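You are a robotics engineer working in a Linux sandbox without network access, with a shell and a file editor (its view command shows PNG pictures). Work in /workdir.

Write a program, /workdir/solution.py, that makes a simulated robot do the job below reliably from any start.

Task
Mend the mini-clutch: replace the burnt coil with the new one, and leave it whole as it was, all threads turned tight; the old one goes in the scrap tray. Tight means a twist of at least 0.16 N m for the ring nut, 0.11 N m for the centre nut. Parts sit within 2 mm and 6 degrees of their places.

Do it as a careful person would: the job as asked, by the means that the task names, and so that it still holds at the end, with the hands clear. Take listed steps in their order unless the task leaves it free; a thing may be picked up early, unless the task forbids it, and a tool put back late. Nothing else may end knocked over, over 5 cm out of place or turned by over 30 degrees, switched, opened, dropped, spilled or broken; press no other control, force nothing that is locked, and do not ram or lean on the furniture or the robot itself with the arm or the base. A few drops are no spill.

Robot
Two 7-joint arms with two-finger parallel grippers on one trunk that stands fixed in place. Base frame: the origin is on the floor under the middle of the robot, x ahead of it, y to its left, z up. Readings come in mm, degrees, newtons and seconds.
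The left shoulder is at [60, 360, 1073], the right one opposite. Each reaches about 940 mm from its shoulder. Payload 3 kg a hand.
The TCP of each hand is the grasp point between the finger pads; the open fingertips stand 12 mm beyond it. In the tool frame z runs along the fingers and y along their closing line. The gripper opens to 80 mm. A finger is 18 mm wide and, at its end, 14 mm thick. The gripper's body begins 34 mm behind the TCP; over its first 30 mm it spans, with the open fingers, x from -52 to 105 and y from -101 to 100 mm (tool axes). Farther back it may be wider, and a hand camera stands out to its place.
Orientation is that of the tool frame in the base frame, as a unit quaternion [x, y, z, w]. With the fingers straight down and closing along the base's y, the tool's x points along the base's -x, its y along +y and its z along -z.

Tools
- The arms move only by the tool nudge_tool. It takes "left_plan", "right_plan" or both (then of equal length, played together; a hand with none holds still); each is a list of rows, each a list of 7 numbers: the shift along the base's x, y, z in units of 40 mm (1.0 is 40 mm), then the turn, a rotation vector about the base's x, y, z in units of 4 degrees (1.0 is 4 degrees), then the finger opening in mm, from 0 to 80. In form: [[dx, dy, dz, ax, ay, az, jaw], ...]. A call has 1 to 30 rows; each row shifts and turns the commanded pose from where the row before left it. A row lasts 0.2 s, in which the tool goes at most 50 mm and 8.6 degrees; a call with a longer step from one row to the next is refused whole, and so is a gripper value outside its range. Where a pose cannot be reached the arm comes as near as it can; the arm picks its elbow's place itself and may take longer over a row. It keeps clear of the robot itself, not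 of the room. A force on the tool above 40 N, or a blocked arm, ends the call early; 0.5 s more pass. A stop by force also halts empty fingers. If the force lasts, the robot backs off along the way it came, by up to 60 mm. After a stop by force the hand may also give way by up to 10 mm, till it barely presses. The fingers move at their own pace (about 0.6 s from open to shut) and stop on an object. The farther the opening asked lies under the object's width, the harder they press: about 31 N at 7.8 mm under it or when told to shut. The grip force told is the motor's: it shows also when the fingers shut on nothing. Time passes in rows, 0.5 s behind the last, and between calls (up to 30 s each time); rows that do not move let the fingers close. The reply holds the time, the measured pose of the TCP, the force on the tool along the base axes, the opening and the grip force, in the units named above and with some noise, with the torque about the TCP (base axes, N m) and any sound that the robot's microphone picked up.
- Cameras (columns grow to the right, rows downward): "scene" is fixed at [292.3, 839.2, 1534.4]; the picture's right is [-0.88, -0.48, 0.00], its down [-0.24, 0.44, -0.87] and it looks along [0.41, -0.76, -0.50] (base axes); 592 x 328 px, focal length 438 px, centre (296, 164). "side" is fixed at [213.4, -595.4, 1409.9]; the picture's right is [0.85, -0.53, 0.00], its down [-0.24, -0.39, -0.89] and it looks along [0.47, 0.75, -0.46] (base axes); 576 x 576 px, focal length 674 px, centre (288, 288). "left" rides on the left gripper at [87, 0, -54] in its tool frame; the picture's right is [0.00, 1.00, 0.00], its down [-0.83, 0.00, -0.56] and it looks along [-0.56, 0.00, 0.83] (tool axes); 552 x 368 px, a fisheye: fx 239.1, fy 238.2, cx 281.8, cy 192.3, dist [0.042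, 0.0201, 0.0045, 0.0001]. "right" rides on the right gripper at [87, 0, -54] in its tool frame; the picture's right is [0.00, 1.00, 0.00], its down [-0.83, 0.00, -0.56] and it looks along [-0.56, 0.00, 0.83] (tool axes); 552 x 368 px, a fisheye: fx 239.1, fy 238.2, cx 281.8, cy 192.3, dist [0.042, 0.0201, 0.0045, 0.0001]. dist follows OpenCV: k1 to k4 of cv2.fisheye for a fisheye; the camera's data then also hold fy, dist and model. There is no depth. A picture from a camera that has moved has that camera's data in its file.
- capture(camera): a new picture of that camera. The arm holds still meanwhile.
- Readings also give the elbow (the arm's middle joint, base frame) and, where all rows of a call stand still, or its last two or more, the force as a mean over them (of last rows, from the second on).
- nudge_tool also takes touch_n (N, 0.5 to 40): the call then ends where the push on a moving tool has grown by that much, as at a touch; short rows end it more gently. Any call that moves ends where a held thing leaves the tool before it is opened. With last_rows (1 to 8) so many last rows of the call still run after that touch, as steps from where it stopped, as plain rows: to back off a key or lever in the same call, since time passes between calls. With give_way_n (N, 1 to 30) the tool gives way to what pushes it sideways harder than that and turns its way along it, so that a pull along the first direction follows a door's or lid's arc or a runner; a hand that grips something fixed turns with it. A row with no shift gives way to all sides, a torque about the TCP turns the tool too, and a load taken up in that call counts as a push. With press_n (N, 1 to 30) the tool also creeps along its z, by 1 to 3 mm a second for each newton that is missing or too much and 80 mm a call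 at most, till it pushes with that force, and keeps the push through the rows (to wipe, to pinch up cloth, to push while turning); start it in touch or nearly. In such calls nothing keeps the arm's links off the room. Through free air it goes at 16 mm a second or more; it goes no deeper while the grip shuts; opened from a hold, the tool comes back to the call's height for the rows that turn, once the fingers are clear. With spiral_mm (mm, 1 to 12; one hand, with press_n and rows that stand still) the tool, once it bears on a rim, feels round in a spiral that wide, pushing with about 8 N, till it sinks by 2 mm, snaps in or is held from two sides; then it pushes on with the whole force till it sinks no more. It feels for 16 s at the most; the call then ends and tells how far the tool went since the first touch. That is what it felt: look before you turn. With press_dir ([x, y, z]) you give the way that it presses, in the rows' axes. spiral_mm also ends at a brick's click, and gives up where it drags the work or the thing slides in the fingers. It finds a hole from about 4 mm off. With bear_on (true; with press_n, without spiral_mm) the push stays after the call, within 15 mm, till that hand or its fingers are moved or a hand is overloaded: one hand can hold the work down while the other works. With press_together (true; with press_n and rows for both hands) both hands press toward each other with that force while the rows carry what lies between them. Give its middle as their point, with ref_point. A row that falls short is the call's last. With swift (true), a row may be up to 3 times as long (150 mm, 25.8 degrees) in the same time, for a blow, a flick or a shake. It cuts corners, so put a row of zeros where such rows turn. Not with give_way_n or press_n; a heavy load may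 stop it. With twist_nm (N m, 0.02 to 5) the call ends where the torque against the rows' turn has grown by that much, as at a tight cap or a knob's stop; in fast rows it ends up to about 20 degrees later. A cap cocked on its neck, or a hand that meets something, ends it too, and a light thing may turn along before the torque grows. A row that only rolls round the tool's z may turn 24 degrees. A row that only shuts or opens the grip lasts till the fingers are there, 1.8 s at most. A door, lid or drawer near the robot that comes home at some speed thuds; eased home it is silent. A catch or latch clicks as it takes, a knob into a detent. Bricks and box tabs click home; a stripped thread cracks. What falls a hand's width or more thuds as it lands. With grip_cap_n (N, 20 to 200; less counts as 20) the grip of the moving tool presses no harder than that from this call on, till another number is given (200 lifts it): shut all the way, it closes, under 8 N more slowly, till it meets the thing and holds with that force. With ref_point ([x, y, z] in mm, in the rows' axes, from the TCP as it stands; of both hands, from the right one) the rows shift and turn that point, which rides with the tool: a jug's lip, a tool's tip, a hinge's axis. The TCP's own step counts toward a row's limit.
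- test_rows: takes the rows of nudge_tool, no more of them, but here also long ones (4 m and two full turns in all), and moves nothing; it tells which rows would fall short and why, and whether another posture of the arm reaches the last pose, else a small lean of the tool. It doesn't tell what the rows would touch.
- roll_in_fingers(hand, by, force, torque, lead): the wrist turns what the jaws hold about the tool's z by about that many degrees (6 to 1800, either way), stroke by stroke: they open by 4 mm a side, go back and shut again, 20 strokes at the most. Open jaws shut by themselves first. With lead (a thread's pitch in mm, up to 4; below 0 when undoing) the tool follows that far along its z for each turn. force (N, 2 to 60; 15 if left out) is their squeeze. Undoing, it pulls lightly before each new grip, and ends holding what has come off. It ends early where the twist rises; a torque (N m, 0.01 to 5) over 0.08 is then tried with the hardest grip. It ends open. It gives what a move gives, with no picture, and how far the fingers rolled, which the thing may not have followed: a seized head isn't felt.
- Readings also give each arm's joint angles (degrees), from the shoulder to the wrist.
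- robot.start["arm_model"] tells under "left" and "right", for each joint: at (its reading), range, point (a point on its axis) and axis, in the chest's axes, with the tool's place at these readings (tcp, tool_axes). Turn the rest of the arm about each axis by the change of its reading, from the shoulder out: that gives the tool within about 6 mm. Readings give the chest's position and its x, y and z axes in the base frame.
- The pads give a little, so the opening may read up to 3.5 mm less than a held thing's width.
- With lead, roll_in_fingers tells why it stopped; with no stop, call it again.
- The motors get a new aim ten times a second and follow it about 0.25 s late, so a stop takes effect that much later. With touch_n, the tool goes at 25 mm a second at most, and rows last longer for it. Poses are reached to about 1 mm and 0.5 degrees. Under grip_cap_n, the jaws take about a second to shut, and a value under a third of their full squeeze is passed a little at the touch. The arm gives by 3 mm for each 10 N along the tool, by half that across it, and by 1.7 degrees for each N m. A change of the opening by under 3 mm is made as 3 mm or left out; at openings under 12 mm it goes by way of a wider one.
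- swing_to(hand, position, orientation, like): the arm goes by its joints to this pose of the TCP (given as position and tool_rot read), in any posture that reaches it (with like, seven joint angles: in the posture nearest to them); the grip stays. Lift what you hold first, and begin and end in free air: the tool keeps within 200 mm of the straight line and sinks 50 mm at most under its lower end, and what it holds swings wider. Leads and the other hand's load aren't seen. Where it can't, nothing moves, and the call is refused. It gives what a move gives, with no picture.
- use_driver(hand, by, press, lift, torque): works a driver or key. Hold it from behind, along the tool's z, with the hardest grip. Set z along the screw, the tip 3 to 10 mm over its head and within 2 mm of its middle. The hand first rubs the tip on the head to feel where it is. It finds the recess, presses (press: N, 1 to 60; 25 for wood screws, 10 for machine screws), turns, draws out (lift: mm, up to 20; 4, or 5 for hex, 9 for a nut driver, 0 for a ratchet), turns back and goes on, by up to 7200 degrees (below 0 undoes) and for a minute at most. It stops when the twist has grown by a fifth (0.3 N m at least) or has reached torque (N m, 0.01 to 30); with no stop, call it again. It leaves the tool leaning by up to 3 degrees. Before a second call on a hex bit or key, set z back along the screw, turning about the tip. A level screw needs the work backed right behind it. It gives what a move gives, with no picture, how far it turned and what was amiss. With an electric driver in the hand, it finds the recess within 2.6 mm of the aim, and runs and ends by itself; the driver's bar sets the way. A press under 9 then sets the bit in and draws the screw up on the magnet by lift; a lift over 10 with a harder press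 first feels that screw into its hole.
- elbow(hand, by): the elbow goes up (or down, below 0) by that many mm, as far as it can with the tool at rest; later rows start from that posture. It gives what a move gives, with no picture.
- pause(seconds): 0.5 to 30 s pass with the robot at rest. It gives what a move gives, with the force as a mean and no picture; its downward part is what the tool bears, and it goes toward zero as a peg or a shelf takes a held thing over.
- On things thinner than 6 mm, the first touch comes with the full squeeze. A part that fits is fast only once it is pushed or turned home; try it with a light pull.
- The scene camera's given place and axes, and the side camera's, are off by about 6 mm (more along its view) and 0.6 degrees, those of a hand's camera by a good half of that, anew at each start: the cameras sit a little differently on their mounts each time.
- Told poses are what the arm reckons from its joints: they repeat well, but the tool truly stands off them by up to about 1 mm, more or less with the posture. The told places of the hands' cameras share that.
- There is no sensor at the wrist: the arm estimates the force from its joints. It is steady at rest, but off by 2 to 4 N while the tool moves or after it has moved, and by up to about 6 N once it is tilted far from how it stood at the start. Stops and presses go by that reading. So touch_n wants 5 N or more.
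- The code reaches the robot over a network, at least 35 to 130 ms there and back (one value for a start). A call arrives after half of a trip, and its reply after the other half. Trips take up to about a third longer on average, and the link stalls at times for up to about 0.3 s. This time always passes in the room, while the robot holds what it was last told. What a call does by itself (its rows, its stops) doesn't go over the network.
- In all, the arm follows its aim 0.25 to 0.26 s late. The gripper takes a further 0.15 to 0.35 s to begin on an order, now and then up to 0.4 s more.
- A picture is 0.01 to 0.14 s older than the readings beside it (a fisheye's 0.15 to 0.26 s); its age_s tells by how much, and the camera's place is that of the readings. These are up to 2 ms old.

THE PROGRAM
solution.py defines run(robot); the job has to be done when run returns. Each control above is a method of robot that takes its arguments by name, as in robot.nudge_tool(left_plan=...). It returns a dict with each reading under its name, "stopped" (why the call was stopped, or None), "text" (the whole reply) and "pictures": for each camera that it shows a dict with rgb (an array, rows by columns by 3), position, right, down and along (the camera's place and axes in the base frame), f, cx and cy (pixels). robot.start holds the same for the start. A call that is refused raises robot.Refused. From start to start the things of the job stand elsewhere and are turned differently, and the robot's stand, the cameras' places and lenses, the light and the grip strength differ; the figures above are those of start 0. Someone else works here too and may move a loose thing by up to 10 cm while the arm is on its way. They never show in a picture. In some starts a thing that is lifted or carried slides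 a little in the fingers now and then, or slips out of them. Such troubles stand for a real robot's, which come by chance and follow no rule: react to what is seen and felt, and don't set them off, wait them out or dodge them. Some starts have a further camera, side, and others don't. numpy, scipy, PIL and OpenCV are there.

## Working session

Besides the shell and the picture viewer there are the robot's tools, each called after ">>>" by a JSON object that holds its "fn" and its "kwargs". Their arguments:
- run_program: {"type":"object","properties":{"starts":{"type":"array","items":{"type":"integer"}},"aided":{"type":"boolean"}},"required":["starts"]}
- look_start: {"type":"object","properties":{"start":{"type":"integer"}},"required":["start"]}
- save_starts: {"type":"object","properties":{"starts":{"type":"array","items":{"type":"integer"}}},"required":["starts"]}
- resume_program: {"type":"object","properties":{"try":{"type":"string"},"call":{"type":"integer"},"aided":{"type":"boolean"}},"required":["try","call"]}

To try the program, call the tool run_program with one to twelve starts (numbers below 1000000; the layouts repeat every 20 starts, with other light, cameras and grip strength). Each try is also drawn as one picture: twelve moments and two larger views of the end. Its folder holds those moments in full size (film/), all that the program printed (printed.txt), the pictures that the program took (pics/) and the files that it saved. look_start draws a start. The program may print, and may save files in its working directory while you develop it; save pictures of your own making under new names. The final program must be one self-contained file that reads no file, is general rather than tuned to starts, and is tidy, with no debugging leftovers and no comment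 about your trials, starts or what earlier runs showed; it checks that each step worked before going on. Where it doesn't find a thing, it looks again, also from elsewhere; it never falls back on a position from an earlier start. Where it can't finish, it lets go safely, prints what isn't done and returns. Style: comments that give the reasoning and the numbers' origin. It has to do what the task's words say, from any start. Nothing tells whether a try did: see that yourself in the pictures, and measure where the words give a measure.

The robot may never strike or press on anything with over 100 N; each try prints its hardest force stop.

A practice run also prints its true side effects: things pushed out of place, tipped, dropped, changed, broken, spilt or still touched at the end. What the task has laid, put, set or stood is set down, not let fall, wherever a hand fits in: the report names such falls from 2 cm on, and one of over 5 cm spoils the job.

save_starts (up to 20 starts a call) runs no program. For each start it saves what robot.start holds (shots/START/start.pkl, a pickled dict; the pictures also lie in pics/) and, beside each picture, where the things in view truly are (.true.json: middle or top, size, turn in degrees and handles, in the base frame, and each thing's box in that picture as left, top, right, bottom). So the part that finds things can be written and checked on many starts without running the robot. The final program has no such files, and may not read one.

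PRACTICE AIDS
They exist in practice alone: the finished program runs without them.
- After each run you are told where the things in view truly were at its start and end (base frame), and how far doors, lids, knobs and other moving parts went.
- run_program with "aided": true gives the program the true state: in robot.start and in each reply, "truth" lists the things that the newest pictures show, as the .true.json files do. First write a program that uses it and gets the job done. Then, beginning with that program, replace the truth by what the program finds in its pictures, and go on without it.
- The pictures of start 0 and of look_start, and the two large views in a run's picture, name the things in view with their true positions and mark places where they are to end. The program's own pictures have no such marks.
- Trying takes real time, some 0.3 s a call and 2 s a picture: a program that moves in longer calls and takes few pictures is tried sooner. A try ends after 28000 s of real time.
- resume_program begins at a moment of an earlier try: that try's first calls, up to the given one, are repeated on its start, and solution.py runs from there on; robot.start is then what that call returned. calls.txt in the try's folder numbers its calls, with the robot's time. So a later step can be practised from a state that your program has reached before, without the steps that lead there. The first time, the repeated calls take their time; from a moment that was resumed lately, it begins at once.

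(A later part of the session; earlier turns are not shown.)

```bash
cd /workdir && sed -n 420,600p src/f_job.py && cat src/z_dev.py && cat dev/slip.py && cat dev/ed.py dev/rec.sh dev/ev.sh
```

```text
        hand.held = None
        for stroke in range(12):
            z = self.regrip(nut, z, DONE_UP, nut.squeeze if stroke else HARDEST) + rise
            before = hand.pos[2]
            hand.to(z=z, yaw=UNDONE).by(3).wait().go()
            self.raised[nut] = min(z - self.table - nut.seat - nut.grip, 6 * nut.pitch)
            if hand.pos[2] - before > rise + 1.5:
                hand.held, hand.ahead = nut, (hand.axis - hand.pos[:2]) @ heading(UNDONE)
                return
            hand.by(-3)
        self.raised[nut] = 0
        hand.wait(jaw=nut.width + 14).go()
        raise Missed(f"the {nut.name} does not come off")

    def screw_on(self, nut, z):
        """Run the nut down its six turns (seven strokes and a bit), then go on in small steps until it is tight."""
        hand, sink = self.left, nut.pitch * (UNDONE - DONE_UP) / 360
        floor, idle = self.table + nut.seat + nut.grip, []
        hand.sync().by(-1.5)   # a light push lets the thread catch
        for stroke in range(11):
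            if stroke:
                z = self.regrip(nut, z, UNDONE, nut.squeeze)
            self.raised[nut] = z - floor
            if stroke < 7:
                hand.by(-sink, yaw=DONE_UP).wait().go()
                idle.append(hand.twist)   # the estimate's offset: the nut still runs free
            elif self.tighten(nut, np.median(idle)):
                return
            z = max(z - sink, floor)
        hand.wait(jaw=nut.width + 14).go()
        raise Missed(f"the {nut.name} does not get tight")

    def tighten(self, nut, idle):
        """One stroke in steps of 10 degrees. Returns True as soon as the nut is tight."""
        hand, widths, twists = self.left, [self.left.width], []
        for yaw in range(UNDONE - 10, DONE_UP - 1, -10):
            hand.to(yaw=yaw).go()
            widths.append(hand.width)
            twists.append(hand.twist - idle)
            # The hexagon pushes the jaws apart only at twice the 0.11 N m asked: 25 N on a flat 7 mm long, and friction.
            if nut is NUT and hand.width > min(widths) + 0.9:
                return True
            # The ring nut is nearly round, so go by the twist; single readings scatter by 0.1 N m, hence six.
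            if nut is RING and len(twists) >= 6 and np.mean(twists[-6:]) > 0.21:
                return True
        return False

    # ---- placing

    def lower(self, hand, part, xy, z, yaw, start, shifts, slack):
        """Bring the held part down to stand at xy, z, from a height start of its underside.

        Where it sticks, it is lifted and tried at the next shift. It may stop early by slack, having slid in the jaws."""
        grip, waiting, turns = hand.held.grip, list(shifts), list(TURNS)
        along, across, turn = waiting.pop(0)
        push = 5 if part.width < 45 else 9   # the heavy parts upset the force estimate more
        while True:
            aim = xy + turned((along - hand.ahead, across), yaw + turn)
            hand.settle(aim, start + grip, yaw + turn, part.lean)
            hand.feel_down(aim, z + grip - (2.5 if part is SHIM else 6), push, step=2 if push < 9 else 3)
            above = hand.pos[2] - grip - z
            if above < slack:
                return
            start = z + above + 2
            hand.sync().to(z=start + grip + 3, step=3).go()
            if part is COIL and above < 30 and turns:   # on the nose already, with its plug on a pin of the bracket
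                turn = turns.pop(0)
            elif waiting:
                along, across, _ = waiting.pop(0)
            else:
                raise Missed(f"the {part.name} does not go down")

    def release(self, hand, part):
        hand.held = None
        hand.sync().wait(jaw=part.width + 14).go()

    def set_down(self, hand, part, xy, z):
        """Stand the part at xy, z and let go. Returns where its axis then is."""
        yaw = part.yaw
        self.ferry(hand, xy, yaw).arrive()
        hand.to(z=z + part.grip + 50)
        if part is SHIM:
            self.lower(hand, part, xy, z, yaw, z + 8, SHIFTS, 2.5)
        else:   # by feel from above the height of anything that may have been put there
            self.lower(hand, part, xy, z, yaw, z + 38, SHIFTS[:1], 6.5)
        self.lying[part] = hand.pos[:2] + hand.ahead * heading(yaw)
        self.facing[part] = yaw - hand.home_yaw
        self.release(hand, part)
        hand.to(z=z + part.height + TIP + 30, step=20).go()
        return self.lying[part]

    def place_for(self, part):
        return self.peg if part is SHIM else self.free_place(part, self.axis + part.park, 20)

    def take_off(self, part):
        """See that a place is free for the part, then bring it there."""
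        for _ in range(0 if part is SHIM else 4):
            xy = self.place_for(part)
            if not self.bench.strike_out(self.travel(self.left, xy + [42, 0], 0).look(), xy, part.radius + 10):
                break
        self.carry(self.left, part, self.park)

    def park(self, hand, part):
        """Put the part aside, the shim on its peg, and learn what the camera makes of it there."""
        xy = self.set_down(hand, part, self.place_for(part), self.table + part.rest)
        _, seen = self.look_closely(hand, part, xy, part.yaw)
        if seen is None or np.linalg.norm(seen - xy) > 4:
            raise Missed(f"the {part.name} is not where it was put")
        self.bias[part] = turned(seen - xy, -part.yaw)

    def scrap(self, hand, part):
        """Stand the burnt coil in the tray, off the middle so that its plug has room, and see that it is in."""
        plug = self.turn + 180 + part.yaw - hand.home_yaw
        try:
            xy = self.set_down(hand, part, self.tray - 19 * heading(plug), self.table + 4)
        except Missed:
            if hand.held:   # it stood on something: the tray may have been moved
                self.find_tray()
            raise
        self.find_tray()
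        if np.linalg.norm(self.tray - xy) > 40:
            raise Missed("the burnt coil is not in the tray")

    def fit(self, hand, part):
        """Put the part on the shaft as it was, make it fast and feel that it is home."""
        yaw = UNDONE if part.pitch else hand.home_yaw
        if not part.plug:   # within the wrist's range: the clutch plate repeats thrice in a turn, the others are round
            yaw = next(yaw + turn for turn in (0, -120, 120, -240, 240, -360, 360) if DONE_UP <= yaw + turn <= UNDONE)
        stand = 6 * part.pitch + (0.5 if part.pitch else 1.3 if part is CAP else 0)   # before it is made fast
        z = self.table + part.seat + stand
        self.ferry(hand, hand.axis, yaw).arrive()
        # A part slides in the jaws by up to 2.6 mm at a time; the shim would be gone by then.
        try:
            self.lower(hand, part, hand.axis, z, yaw, self.table + SHAFT + 6, SHIFTS, 2.5 if part is SHIM else 5.5)
        except Missed:
            if hand.held:   # it may sit badly in the jaws: put it down, to be found and gripped afresh
                self.set_down(hand, part, self.place_for(part), self.table + part.rest)
            raise
        self.raised[part] = stand
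        if part.pitch:
            hand.held = None
            self.screw_on(part, z + part.grip)
        self.release(hand, part)
        if part.touch:
            self.raised[part] = self.top_of(hand, part, 30 if part is CAP else 8)   # the cap snaps on at 25 N at most
            if abs(self.raised[part]) > 1.5:
                raise Missed(f"the {part.name} stands {self.raised[part]:.1f} mm off its seat")

    def let_go(self, hand):
        """Put down what is held, in a free place or else right below; then open and rise."""
        hand.rows = []
        hand.sync(turn=True)
        with contextlib.suppress(Trouble, self.robot.Refused):
            if hand.held:
                self.carry(hand, SHIM if hand.held is FALLEN else hand.held, self.park)
        with contextlib.suppress(Trouble, self.robot.Refused):
            if hand.held:
                hand.feel_down(hand.pos[:2], self.table, 9, step=5)
            hand.held = None
            hand.sync(turn=True).wait(jaw=max(hand.jaw, hand.width + 14))
            hand.to(z=hand.aim[2] if self.table is None else max(hand.aim[2], self.table + TRAVEL)).go()


def run(robot):
    job = Job(robot)
    steps = job.steps()
    for done, (_, step) in enumerate(steps):
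        try:
            step()
        except (Trouble, robot.Refused) as trouble:
            print(f"Stopped: {trouble}.")
            job.let_go(job.left)
            job.let_go(job.right)
            print("Not done:", "; ".join(name for name, _ in steps[done:]) + ".")
            return
    print("The clutch is whole again with the new coil, and the burnt one is in the tray.")


# ======== development hooks (not part of the final program)
import pickle as _pickle, sys as _sys, time as _time
np.set_printoptions(suppress=True, linewidth=200, precision=2)
_LOG = open("log.txt", "w")
_print = print
def print(*a, **k):
    if "file" not in k: _print("##", *a, file=_LOG, flush=True)
    _print(*a, **k)
def dbg(*a): _print("   >>", *a, file=_LOG, flush=True)
def _stack():
    f = _sys._getframe(2); names = []; part = ""
    while f:
        if f.f_code.co_filename == _stack.__code__.co_filename and f.f_code.co_name not in ("run", "go", "call", "wrapped", "look", "<lambda>", "<listcomp>", "carry"):
            names.append(f.f_code.co_name)
        p = f.f_locals.get("part") or f.f_locals.get("nut")
        if isinstance(p, Part) and not part: part = p.name.replace(" ", "").replace("'", "")
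        f = f.f_back
    return names, part
class Logged:
    def __init__(s, robot):
        s.r = robot; s.start = robot.start; s.Refused = robot.Refused; s.n = 0; s.last = robot.start
        _pickle.dump(robot.start, open("c000_start.pkl", "wb"))
    def __getattr__(s, name):
        def call(**kw):
            s.n += 1
            names, part = _stack()
            try: r = getattr(s.r, name)(**kw)
            except s.Refused as e:
                dbg("REFUSED", name, kw, e); raise
            if name == "capture":
                d = {**{k: v for k, v in s.last.items() if k not in ("pictures", "truth")}, **{k: v for k, v in r.items() if k != "pictures"}, "pic": r["pictures"][kw["camera"]], "camera": kw["camera"]}
                tag = "-".join(names[::-1]) + "_" + part
                _pickle.dump(d, open(f"c{s.n:03d}_{tag}.pkl", "wb"))
                _print(s.n, "capture", kw["camera"], tag, [(t["name"], t.get("centre"), t.get("yaw"), t.get("tilt")) for t in r.get("truth", []) if part and t["name"].replace(" ", "").endswith(part)], file=_LOG, flush=True)
                return r
            if name == "test_rows":
                _print(s.n, name, r["text"], file=_LOG, flush=True); return r
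            s.last = r
            h = "right" if "right_plan" in kw or kw.get("hand") == "right" else "left"
            plan = np.array(kw.get(h + "_plan", [[0] * 7]))
            e = (Rotation.from_quat(r[h + "_tool_rot"]) * DOWN.inv()).as_euler("ZYX", degrees=True)
            extra = [x for x in r["text"].split("\n") if not x.startswith(("stopped", "left_", "right_", "time", "chest", "left joints allow", "right joints allow"))]
            opt = {k: v for k, v in kw.items() if not k.endswith("_plan")}
            st = r["stopped"] or ""
            st = "TOUCH" if "changed by as much" in st else st[:150]
            _print(f"{s.n} t={r['time']} {'<'.join(names[:2])} {part} {h[0]} n={len(plan)} d={np.round(plan[:, :3].sum(0) * 40, 1)} jaw={plan[-1, 6]:.0f} {opt or ''} p={r[h + '_position']} ypr={np.round(e, 1)} F={r[h + '_force']} T={r[h + '_wrist_torque'][2]} w={r[h + '_grip_width']} g={r[h + '_grasp_force']} {st} {extra or ''}", file=_LOG, flush=True)
            return r
        return call
def _trace(owner, name, show):
    f = owner[name] if isinstance(owner, dict) else getattr(owner, name)
    def wrapped(*a, **k):
        r = f(*a, **k); dbg(name, *show(r, *a)); return r
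    if isinstance(owner, dict): owner[name] = wrapped
    else: setattr(owner, name, wrapped)
_g = globals()
_trace(_g, "calibrate", lambda r, *a: (r, a[1], a[2]))
_trace(_g, "find_cap", lambda r, *a: (r,))
_trace(_g, "find_tray", lambda r, *a: (r,))
_trace(_g, "base_heading", lambda r, *a: (r,))
_trace(_g, "plug_heading", lambda r, *a: (r,))
_trace(_g, "turn_between", lambda r, *a: (r,))
_trace(_g, "fit_edges", lambda r, *a: (r[0], round(float(r[1]), 2)))
_trace(_g, "find_part", lambda r, *a: (a[1].name, r))
_trace(Job, "approach", lambda r, *a: (a[2].name, "yaw", r))
_trace(_g, "posture", lambda r, *a: r)
_trace(Job, "search", lambda r, *a: (a[2].name, r and a[0].lying[r]))
_trace(Job, "centre_on", lambda r, *a: (a[1].name, r))
_trace(Job, "top_of", lambda r, *a: (a[2].name, round(r, 2)))
_trace(Job, "park", lambda r, *a: (a[2].name, a[0].lying.get(a[2]), "bias", a[0].bias.get(a[2])))
_trace(Job, "grasp", lambda r, *a: (a[2].name, "ahead", round(a[1].ahead, 2), "w", a[1].width))
_trace(Job, "lower", lambda r, *a: (a[2].name, "above", round(a[1].pos[2] - a[2].grip - a[4], 2)))
_trace(Job, "tighten", lambda r, *a: (a[1].name, r, "idle", a[2]))
_Job_init = Job.__init__
def _init(self, robot):
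    _Job_init(self, robot); globals()["JOB"] = self
Job.__init__ = _init
_carry = Job.carry
def _carry2(self, hand, part, put):
    dbg("CARRY", part.name)
    _pickle.dump({k: v for k, v in self.__dict__.items() if k not in ("robot", "left", "right", "lying", "facing", "raised", "bias", "bench")} | {"bench": self.bench.__dict__} | {k: {"fallen" if p is FALLEN else p.name: v for p, v in getattr(self, k).items()} for k in ("lying", "facing", "raised", "bias")} | {"hands": [(h.mount, h.axis, h.jaw) for h in (self.left, self.right)]}, open(f"state_{self.robot.n:03d}_{part.name.replace(' ', '')}.pk", "wb"))
    return _carry(self, hand, part, put)
Job.carry = _carry2
_run = run
def run(robot):
    _run(Logged(robot))

# experiment: let go of each part once on its way, to practise the recovery
_rng = None; _done = set()
_ferry = Job.ferry
def _ferry2(self, hand, xy, yaw):
    global _rng
    if _rng is None: _rng = np.random.default_rng(int(self.robot.start["pictures"]["left"]["rgb"].astype(int).sum()))
    part = hand.held; hand.go(); p = hand.aim[:3].copy()
    _ferry(self, hand, xy, yaw)
    key = (part.name, np.linalg.norm(xy - self.axis) < 10)
    if key in _done or part.lean < 0 or part.name not in WHICH: return hand
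    _done.add(key)
    if key[1] and _rng.random() < FIT_SKIP: return hand
    rows = hand.rows; pos = p + 40 * np.cumsum(np.array(rows)[:, :3], 0)
    far = np.linalg.norm(pos[:, :2] - self.axis, axis=1); up = pos[:, 2] - self.table - part.grip
    if part.name == "gap shim":
        hand.go(); d = _rng.uniform(16, 40) * heading(_rng.uniform(0, 360))
        hand.to(self.peg + d).go() if not key[1] else None
        if key[1]: return hand
        hand.to(z=self.table + 55).wait(jaw=50).wait(3); hand.held = None; hand.run()
    else:
        ok = [k for k in range(len(rows)) if far[k] > 135 and up[k] < MAXUP]
        if not ok: return hand
        k = _rng.choice(ok)
        hand.rows = rows[:k + 2]
        for j in range(max(k - 1, 0), len(hand.rows)): hand.rows[j] = [*hand.rows[j][:6], min(80, part.width + 14)]
        hand.jaw = min(80, part.width + 14); hand.held = None; hand.wait(4).run()
    hand.sync(turn=True)
    raise Missed(f"EXPERIMENT let go of the {part.name}")
Job.ferry = _ferry2
WHICH = ("dust cap", "centre nut", "gap shim", "ring nut", "burnt coil", "new coil", "pulley", "clutch plate"); MAXUP = 110; FIT_SKIP = 0.5
A,B,C,D,E,F,Z=[f'/workdir/src/{n}.py' for n in ('a_motion','b_view','c_calib','d_parts','e_scene','f_job','z_dev')]
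def sub(path, old, new, count=1):
    s=open(path).read()
    assert s.count(old)>=1, (path, old)
    assert count!=1 or s.count(old)==1, (path, old, s.count(old))
    open(path,'w').write(s.replace(old,new))
def between(path,a,b,new):
    s=open(path).read(); i=s.index(a); j=s.index(b,i)
    open(path,'w').write(s[:i]+new+s[j:])
#!/bin/bash
# rec.sh run pattern [n]: compact log after the first line matching pattern
awk -v p="$2" '$0~p{f=1} f' $1/log.txt | grep -v 'fit_edges\|feel_down<approach.*TOUCH\|look_around<\|trace<\|find_part.*None' | sed -e 's/capture [a-z]* [^ ]*-\([a-z_]*\)_[a-z]* /pic \1 /' -e 's/ypr=\[\([^]]*\)\].*w=/[\1] w=/' -e 's/; the commanded.*//' -e 's/_carry2.//' -e 's/ t=[0-9.]*//' -e 's/ n=[0-9]* d=\[[^]]*\]//' -e "s/\['stops so far.*//" -e 's/ g=[0-9.]*//' -e 's/  */ /g' | cut -c1-170 | head -${3:-40}
#!/bin/bash
# events of runs
for r in "$@"; do echo "== $r: $(grep -h '>> top_of' $r/log.txt | awk '{printf "%s ", $NF}') | lower $(grep -h '>> lower' $r/log.txt | awk '{printf "%s ", $NF}')"
grep -B1 -A4 '^## .*\(again\|Stopped\)' $r/log.txt | grep -v '>>\|^--\|trace<' | sed -e 's/ypr=.*w=/w=/' -e 's/; the commanded.*//' -e 's/_carry2.//' | cut -c1-190; done
```

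```bash
cd /workdir && cat dev/core.py && ls && ls runs | tail -5 && ls runs/$(ls runs | tail -1) && cat dev/resume_tpl.py
```

```text
import sys,glob,pickle,time,os; sys.path.insert(0,'/workdir/dev')
DEBUG=False
for f in sorted(glob.glob('/workdir/src/[a-f]_*.py')): exec(open(f).read())
from view import save
np.set_printoptions(suppress=True,precision=2,linewidth=200)
def pk(run,tag,k=-1):
    fs=sorted(glob.glob(f'{run}/c???_{tag}.pkl'))
    return pickle.load(open(fs[k],'rb')) if fs else None
def truth(d,name):
    for t in d['truth']:
        if t['name']==name: return t
def cal(run,side,force=False):
    f=f'{run}/mount_{side}.npy'
    if os.path.exists(f) and not force: return np.load(f)
    ds=[pickle.load(open(f,'rb')) for f in sorted(glob.glob(f'{run}/c*_cal?_{side}.pkl'))]
    p=ds[1]['pic']; spot=np.array(p['position'][:2])+[87,0]
    m=calibrate([View(d['pic'],np.zeros(6)) for d in ds],spot,843.)
    np.save(f,m); return m
RUNS=['/workdir/runs/024_start3']+sorted(glob.glob('/workdir/runs/025_*'))
def crop(v,t,size,n=330,pts=None,col=(0,255,0)):
    t=np.array(t,float); d=t-v.eye; D=np.linalg.norm(d); d/=D
    u=v.axes[:,0]-d*(v.axes[:,0]@d); u/=np.linalg.norm(u); w=np.cross(d,u)
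    a=(np.arange(n)+.5)*size/n-size/2
    m=v.project(t+a[None,:,None]*u+a[:,None,None]*w).astype(np.float32)
    im=np.clip(cv2.remap(v.rgb,m,None,cv2.INTER_CUBIC),0,255).astype(np.uint8)
    if pts is not None:
        q=np.asarray(pts,float).reshape(-1,3)-v.eye; k=D/(q@d)
        for p in np.stack([(q@u)*k,(q@w)*k],-1)*n/size+n/2-.5:
            x,y=int(round(p[0])),int(round(p[1]))
            if 0<=x<n-1 and 0<=y<n-1: im[y:y+2,x:x+2]=col
    return im
def vw(run,tag,k=-1):
    d=pk(run,tag,k)
    if d is None: return None,None
    return View(d['pic'],cal(run,d['camera'])),d
def tcentre(t):
    c=np.array(t['centre'],float)
    if 'coil' in t['name']: c[:2]+=15*heading(t['yaw']+90)
    return c
NAMES=['dust cap','centre nut','clutch plate','gap shim','ring nut','six-rib pulley','new coil']
def tcp_of(d):
    p=d['pic']; A=np.array([p['right'],p['down'],p['along']]).T
    T=np.array([[0,1,0],[-.83,0,-.56],[-.56,0,.83]]).T
    return np.array(p['position'])-A@np.linalg.inv(T)@[87,0,-54]
import re
def mount(run,side):
    ls=[l for l in open(run+'/log.txt') if '>> calibrate [' in l]
    return np.array(re.findall(r'-?\d+\.?\d*',ls[side=='right'].split(']')[0]),float)[:6]
def view_n(run,n):
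    d=pickle.load(open(glob.glob(f'{run}/c{n:03d}_*.pkl')[0],'rb')); return View(d['pic'],mount(run,d['camera'])),d
def scores(view,part,xy,z):
    out=[]
    for radius,height,paint in part.colours:
        pts=at_height(np.array([[xy+radius*heading(a) for a in range(0,360,10)]]),z+height)
        out.append(round(float(view.sample(view.paint[paint],pts).mean()),2))
    return out,round(float(np.prod(out)),2),round(float(fit_edges(view,part.edges,xy,z)[1]),2)
def bench_of(run,pat):
    st=pickle.load(open(sorted(glob.glob(f'{run}/state*{pat}*'))[0],'rb')); b=Bench(np.zeros(2),0); b.__dict__.update(st['bench']); return st,b
__pycache__
build.sh
dev
pics
runs
shots
solution.py
src
src_old1
src_old2
src_old3
start0
042_start12
042_start17
042_start18
042_start21
042_start3
c000_start.pkl
c002_calibrate_.pkl
c004_calibrate_.pkl
c006_calibrate_.pkl
c008_calibrate_.pkl
c010_calibrate_.pkl
c012_calibrate_.pkl
c014_calibrate_.pkl
c016_calibrate_.pkl
c018_calibrate_.pkl
c020_calibrate_.pkl
c022_calibrate_.pkl
c024_calibrate_.pkl
c026_calibrate_.pkl
c028_calibrate_.pkl
c031_measure_.pkl
c033_measure_.pkl
c050_find_peg-look_around_.pkl
c062_take_off_dustcap.pkl
c073_take_off-_carry2-trace-search-look_around_dustcap.pkl
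c075_take_off-_carry2-trace-search-look_around_dustcap.pkl
c081_take_off-_carry2-trace-stand_up_dustcap.pkl
c097_take_off-_carry2-trace-search-look_around_dustcap.pkl
c099_take_off-_carry2-trace-search-look_around_dustcap.pkl
c105_take_off-_carry2-trace-stand_up_dustcap.pkl
c121_take_off-_carry2-trace-search-look_around_dustcap.pkl
c123_take_off-_carry2-trace-search-look_around_dustcap.pkl
c129_take_off-_carry2-trace-stand_up_dustcap.pkl
c134_take_off-_carry2-pick_from_table-look_closely_dustcap.pkl
c136_take_off-_carry2-pick_from_table-look_closely_dustcap.pkl
c153_take_off-_carry2-park-look_closely_dustcap.pkl
c155_take_off_centrenut.pkl
c192_take_off-_carry2-trace-search-look_around_centrenut.pkl
c194_take_off-_carry2-trace-search-look_around_centrenut.pkl
c200_take_off-_carry2-trace-stand_up_centrenut.pkl
c205_take_off-_carry2-pick_from_table-look_closely_centrenut.pkl
c207_take_off-_carry2-pick_from_table-look_closely_centrenut.pkl
c224_take_off-_carry2-park-look_closely_centrenut.pkl
c226_take_off_clutchplate.pkl
c236_take_off-_carry2-trace-search-look_around_clutchplate.pkl
c238_take_off-_carry2-trace-search-look_around_clutchplate.pkl
c243_take_off-_carry2-pick_from_table-look_closely_clutchplate.pkl
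c245_take_off-_carry2-pick_from_table-look_closely_clutchplate.pkl
c262_take_off-_carry2-park-look_closely_clutchplate.pkl
c280_take_off-_carry2-trace-search-look_around_gapshim.pkl
c282_take_off-_carry2-trace-search-look_around_gapshim.pkl
c285_take_off-_carry2-trace-search-look_around_gapshim.pkl
c295_take_off-_carry2-trace-search-look_around_gapshim.pkl
c297_take_off-_carry2-trace-search-look_around_gapshim.pkl
c302_take_off-_carry2-pick_from_table-look_closely_gapshim.pkl
c304_take_off-_carry2-pick_from_table-look_closely_gapshim.pkl
c334_take_off-_carry2-park-look_closely_gapshim.pkl
c336_take_off_ringnut.pkl
c375_take_off-_carry2-park-look_closely_ringnut.pkl
c377_take_off_pulley.pkl
c395_take_off-_carry2-park-look_closely_pulley.pkl
c398_find_tray-look_around_.pkl
c400_find_coil-search-look_around_newcoil.pkl
c402_find_coil-search-look_around_newcoil.pkl
c404_find_coil_.pkl
c417__carry2-trace-search-look_around_burntcoil.pkl
c419__carry2-trace-search-look_around_burntcoil.pkl
c421__carry2-trace-search-look_around_burntcoil.pkl
c423__carry2-trace-search-look_around_burntcoil.pkl
c425__carry2-trace-search-look_around_burntcoil.pkl
c427__carry2-trace-search-look_around_burntcoil.pkl
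c434__carry2-trace-search-look_around_burntcoil.pkl
c436__carry2-trace-search-look_around_burntcoil.pkl
c438__carry2-trace-search-look_around_burntcoil.pkl
c440__carry2-trace-search-look_around_burntcoil.pkl
c442__carry2-trace-search-look_around_burntcoil.pkl
c444__carry2-trace-search-look_around_burntcoil.pkl
c451__carry2-trace-search-look_around_burntcoil.pkl
c456__carry2-pick_from_table-look_closely_burntcoil.pkl
c459__carry2-trace-search-look_around_burntcoil.pkl
c461__carry2-trace-search-look_around_burntcoil.pkl
c463__carry2-trace-search-look_around_burntcoil.pkl
c465__carry2-trace-search-look_around_burntcoil.pkl
c467__carry2-trace-search-look_around_burntcoil.pkl
c469__carry2-trace-search-look_around_burntcoil.pkl
c476__carry2-trace-search-look_around_burntcoil.pkl
c481__carry2-pick_from_table-look_closely_burntcoil.pkl
c484__carry2-trace-search-look_around_burntcoil.pkl
c489__carry2-pick_from_table-look_closely_burntcoil.pkl
c492__carry2-trace-search-look_around_burntcoil.pkl
c494__carry2-trace-search-look_around_burntcoil.pkl
c499__carry2-pick_from_table-look_closely_burntcoil.pkl
c502__carry2-trace-search-look_around_burntcoil.pkl
c504__carry2-trace-search-look_around_burntcoil.pkl
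c515__carry2-trace-search-look_around_burntcoil.pkl
c517__carry2-trace-search-look_around_burntcoil.pkl
c522__carry2-pick_from_table-look_closely_burntcoil.pkl
c524__carry2-pick_from_table-look_closely_burntcoil.pkl
c540__carry2-scrap-find_tray-look_around_burntcoil.pkl
c545__carry2-pick_from_table-look_closely_newcoil.pkl
c547__carry2-pick_from_table-look_closely_newcoil.pkl
c559__carry2-trace-search-look_around_newcoil.pkl
c561__carry2-trace-search-look_around_newcoil.pkl
c566__carry2-pick_from_table-look_closely_newcoil.pkl
c569__carry2-trace-search-look_around_newcoil.pkl
c571__carry2-trace-search-look_around_newcoil.pkl
c576__carry2-pick_from_table-look_closely_newcoil.pkl
c578__carry2-pick_from_table-look_closely_newcoil.pkl
c603__carry2-pick_from_table-look_closely_pulley.pkl
c605__carry2-pick_from_table-look_closely_pulley.pkl
c631__carry2-pick_from_table-look_closely_ringnut.pkl
c633__carry2-pick_from_table-look_closely_ringnut.pkl
c645__carry2-trace-search-look_around_ringnut.pkl
c647__carry2-trace-search-look_around_ringnut.pkl
c652__carry2-pick_from_table-look_closely_ringnut.pkl
c654__carry2-pick_from_table-look_closely_ringnut.pkl
c707__carry2-pick_from_table-look_closely_gapshim.pkl
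c709__carry2-pick_from_table-look_closely_gapshim.pkl
c745__carry2-pick_from_table-look_closely_clutchplate.pkl
c747__carry2-pick_from_table-look_closely_clutchplate.pkl
c759__carry2-trace-search-look_around_clutchplate.pkl
c761__carry2-trace-search-look_around_clutchplate.pkl
c766__carry2-pick_from_table-look_closely_clutchplate.pkl
c768__carry2-pick_from_table-look_closely_clutchplate.pkl
c792__carry2-pick_from_table-look_closely_centrenut.pkl
c794__carry2-pick_from_table-look_closely_centrenut.pkl
c839__carry2-pick_from_table-look_closely_dustcap.pkl
c841__carry2-pick_from_table-look_closely_dustcap.pkl
calls.txt
film
film.png
log.txt
pics
printed.txt
solution.py
state_062_dustcap.pk
state_155_centrenut.pk
state_226_clutchplate.pk
state_262_gapshim.pk
state_336_ringnut.pk
state_377_pulley.pk
state_404_burntcoil.pk
state_540_newcoil.pk
state_598_pulley.pk
state_626_ringnut.pk
state_702_gapshim.pk
state_740_clutchplate.pk
state_787_centrenut.pk
state_834_dustcap.pk

def restore(robot, path):
    r = Logged(robot); job = Job(r); st = _pickle.load(open(path, "rb"))
    parts = {p.name: p for p in (*STACK, BURNT, COIL, PEG)} | {"fallen": FALLEN}
    for k, v in st.items():
        if k in ("lying", "facing", "raised", "bias"): setattr(job, k, {parts[n]: x for n, x in v.items()})
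        elif k == "bench":
            job.bench = Bench(np.zeros(2), 0); job.bench.__dict__.update(v)
        elif k == "hands":
            for h, (m, a, j) in zip((job.left, job.right), v): h.mount, h.axis, h.jaw = m, a, j
        else: setattr(job, k, v)
    return job
def play(job, first, last=None):
    steps = job.steps(); names = [n for n, _ in steps]
    for name, step in steps[names.index(first):names.index(last) + 1 if last else None]:
        try: step()
        except (Trouble, job.robot.Refused) as t:
            print("Stopped:", name, t); job.let_go(job.left); job.let_go(job.right); return
    print("done")
def truths(job, *names, cams=("left", "scene")):
    out = {}
    for c in cams:
        for t in job.robot.r.capture(camera=c).get("truth", []):
            if any(n in t["name"] for n in names): out[t["name"]] = (t["centre"], t.get("yaw"), t.get("tilt"))
    print("TRUTH", out)
```

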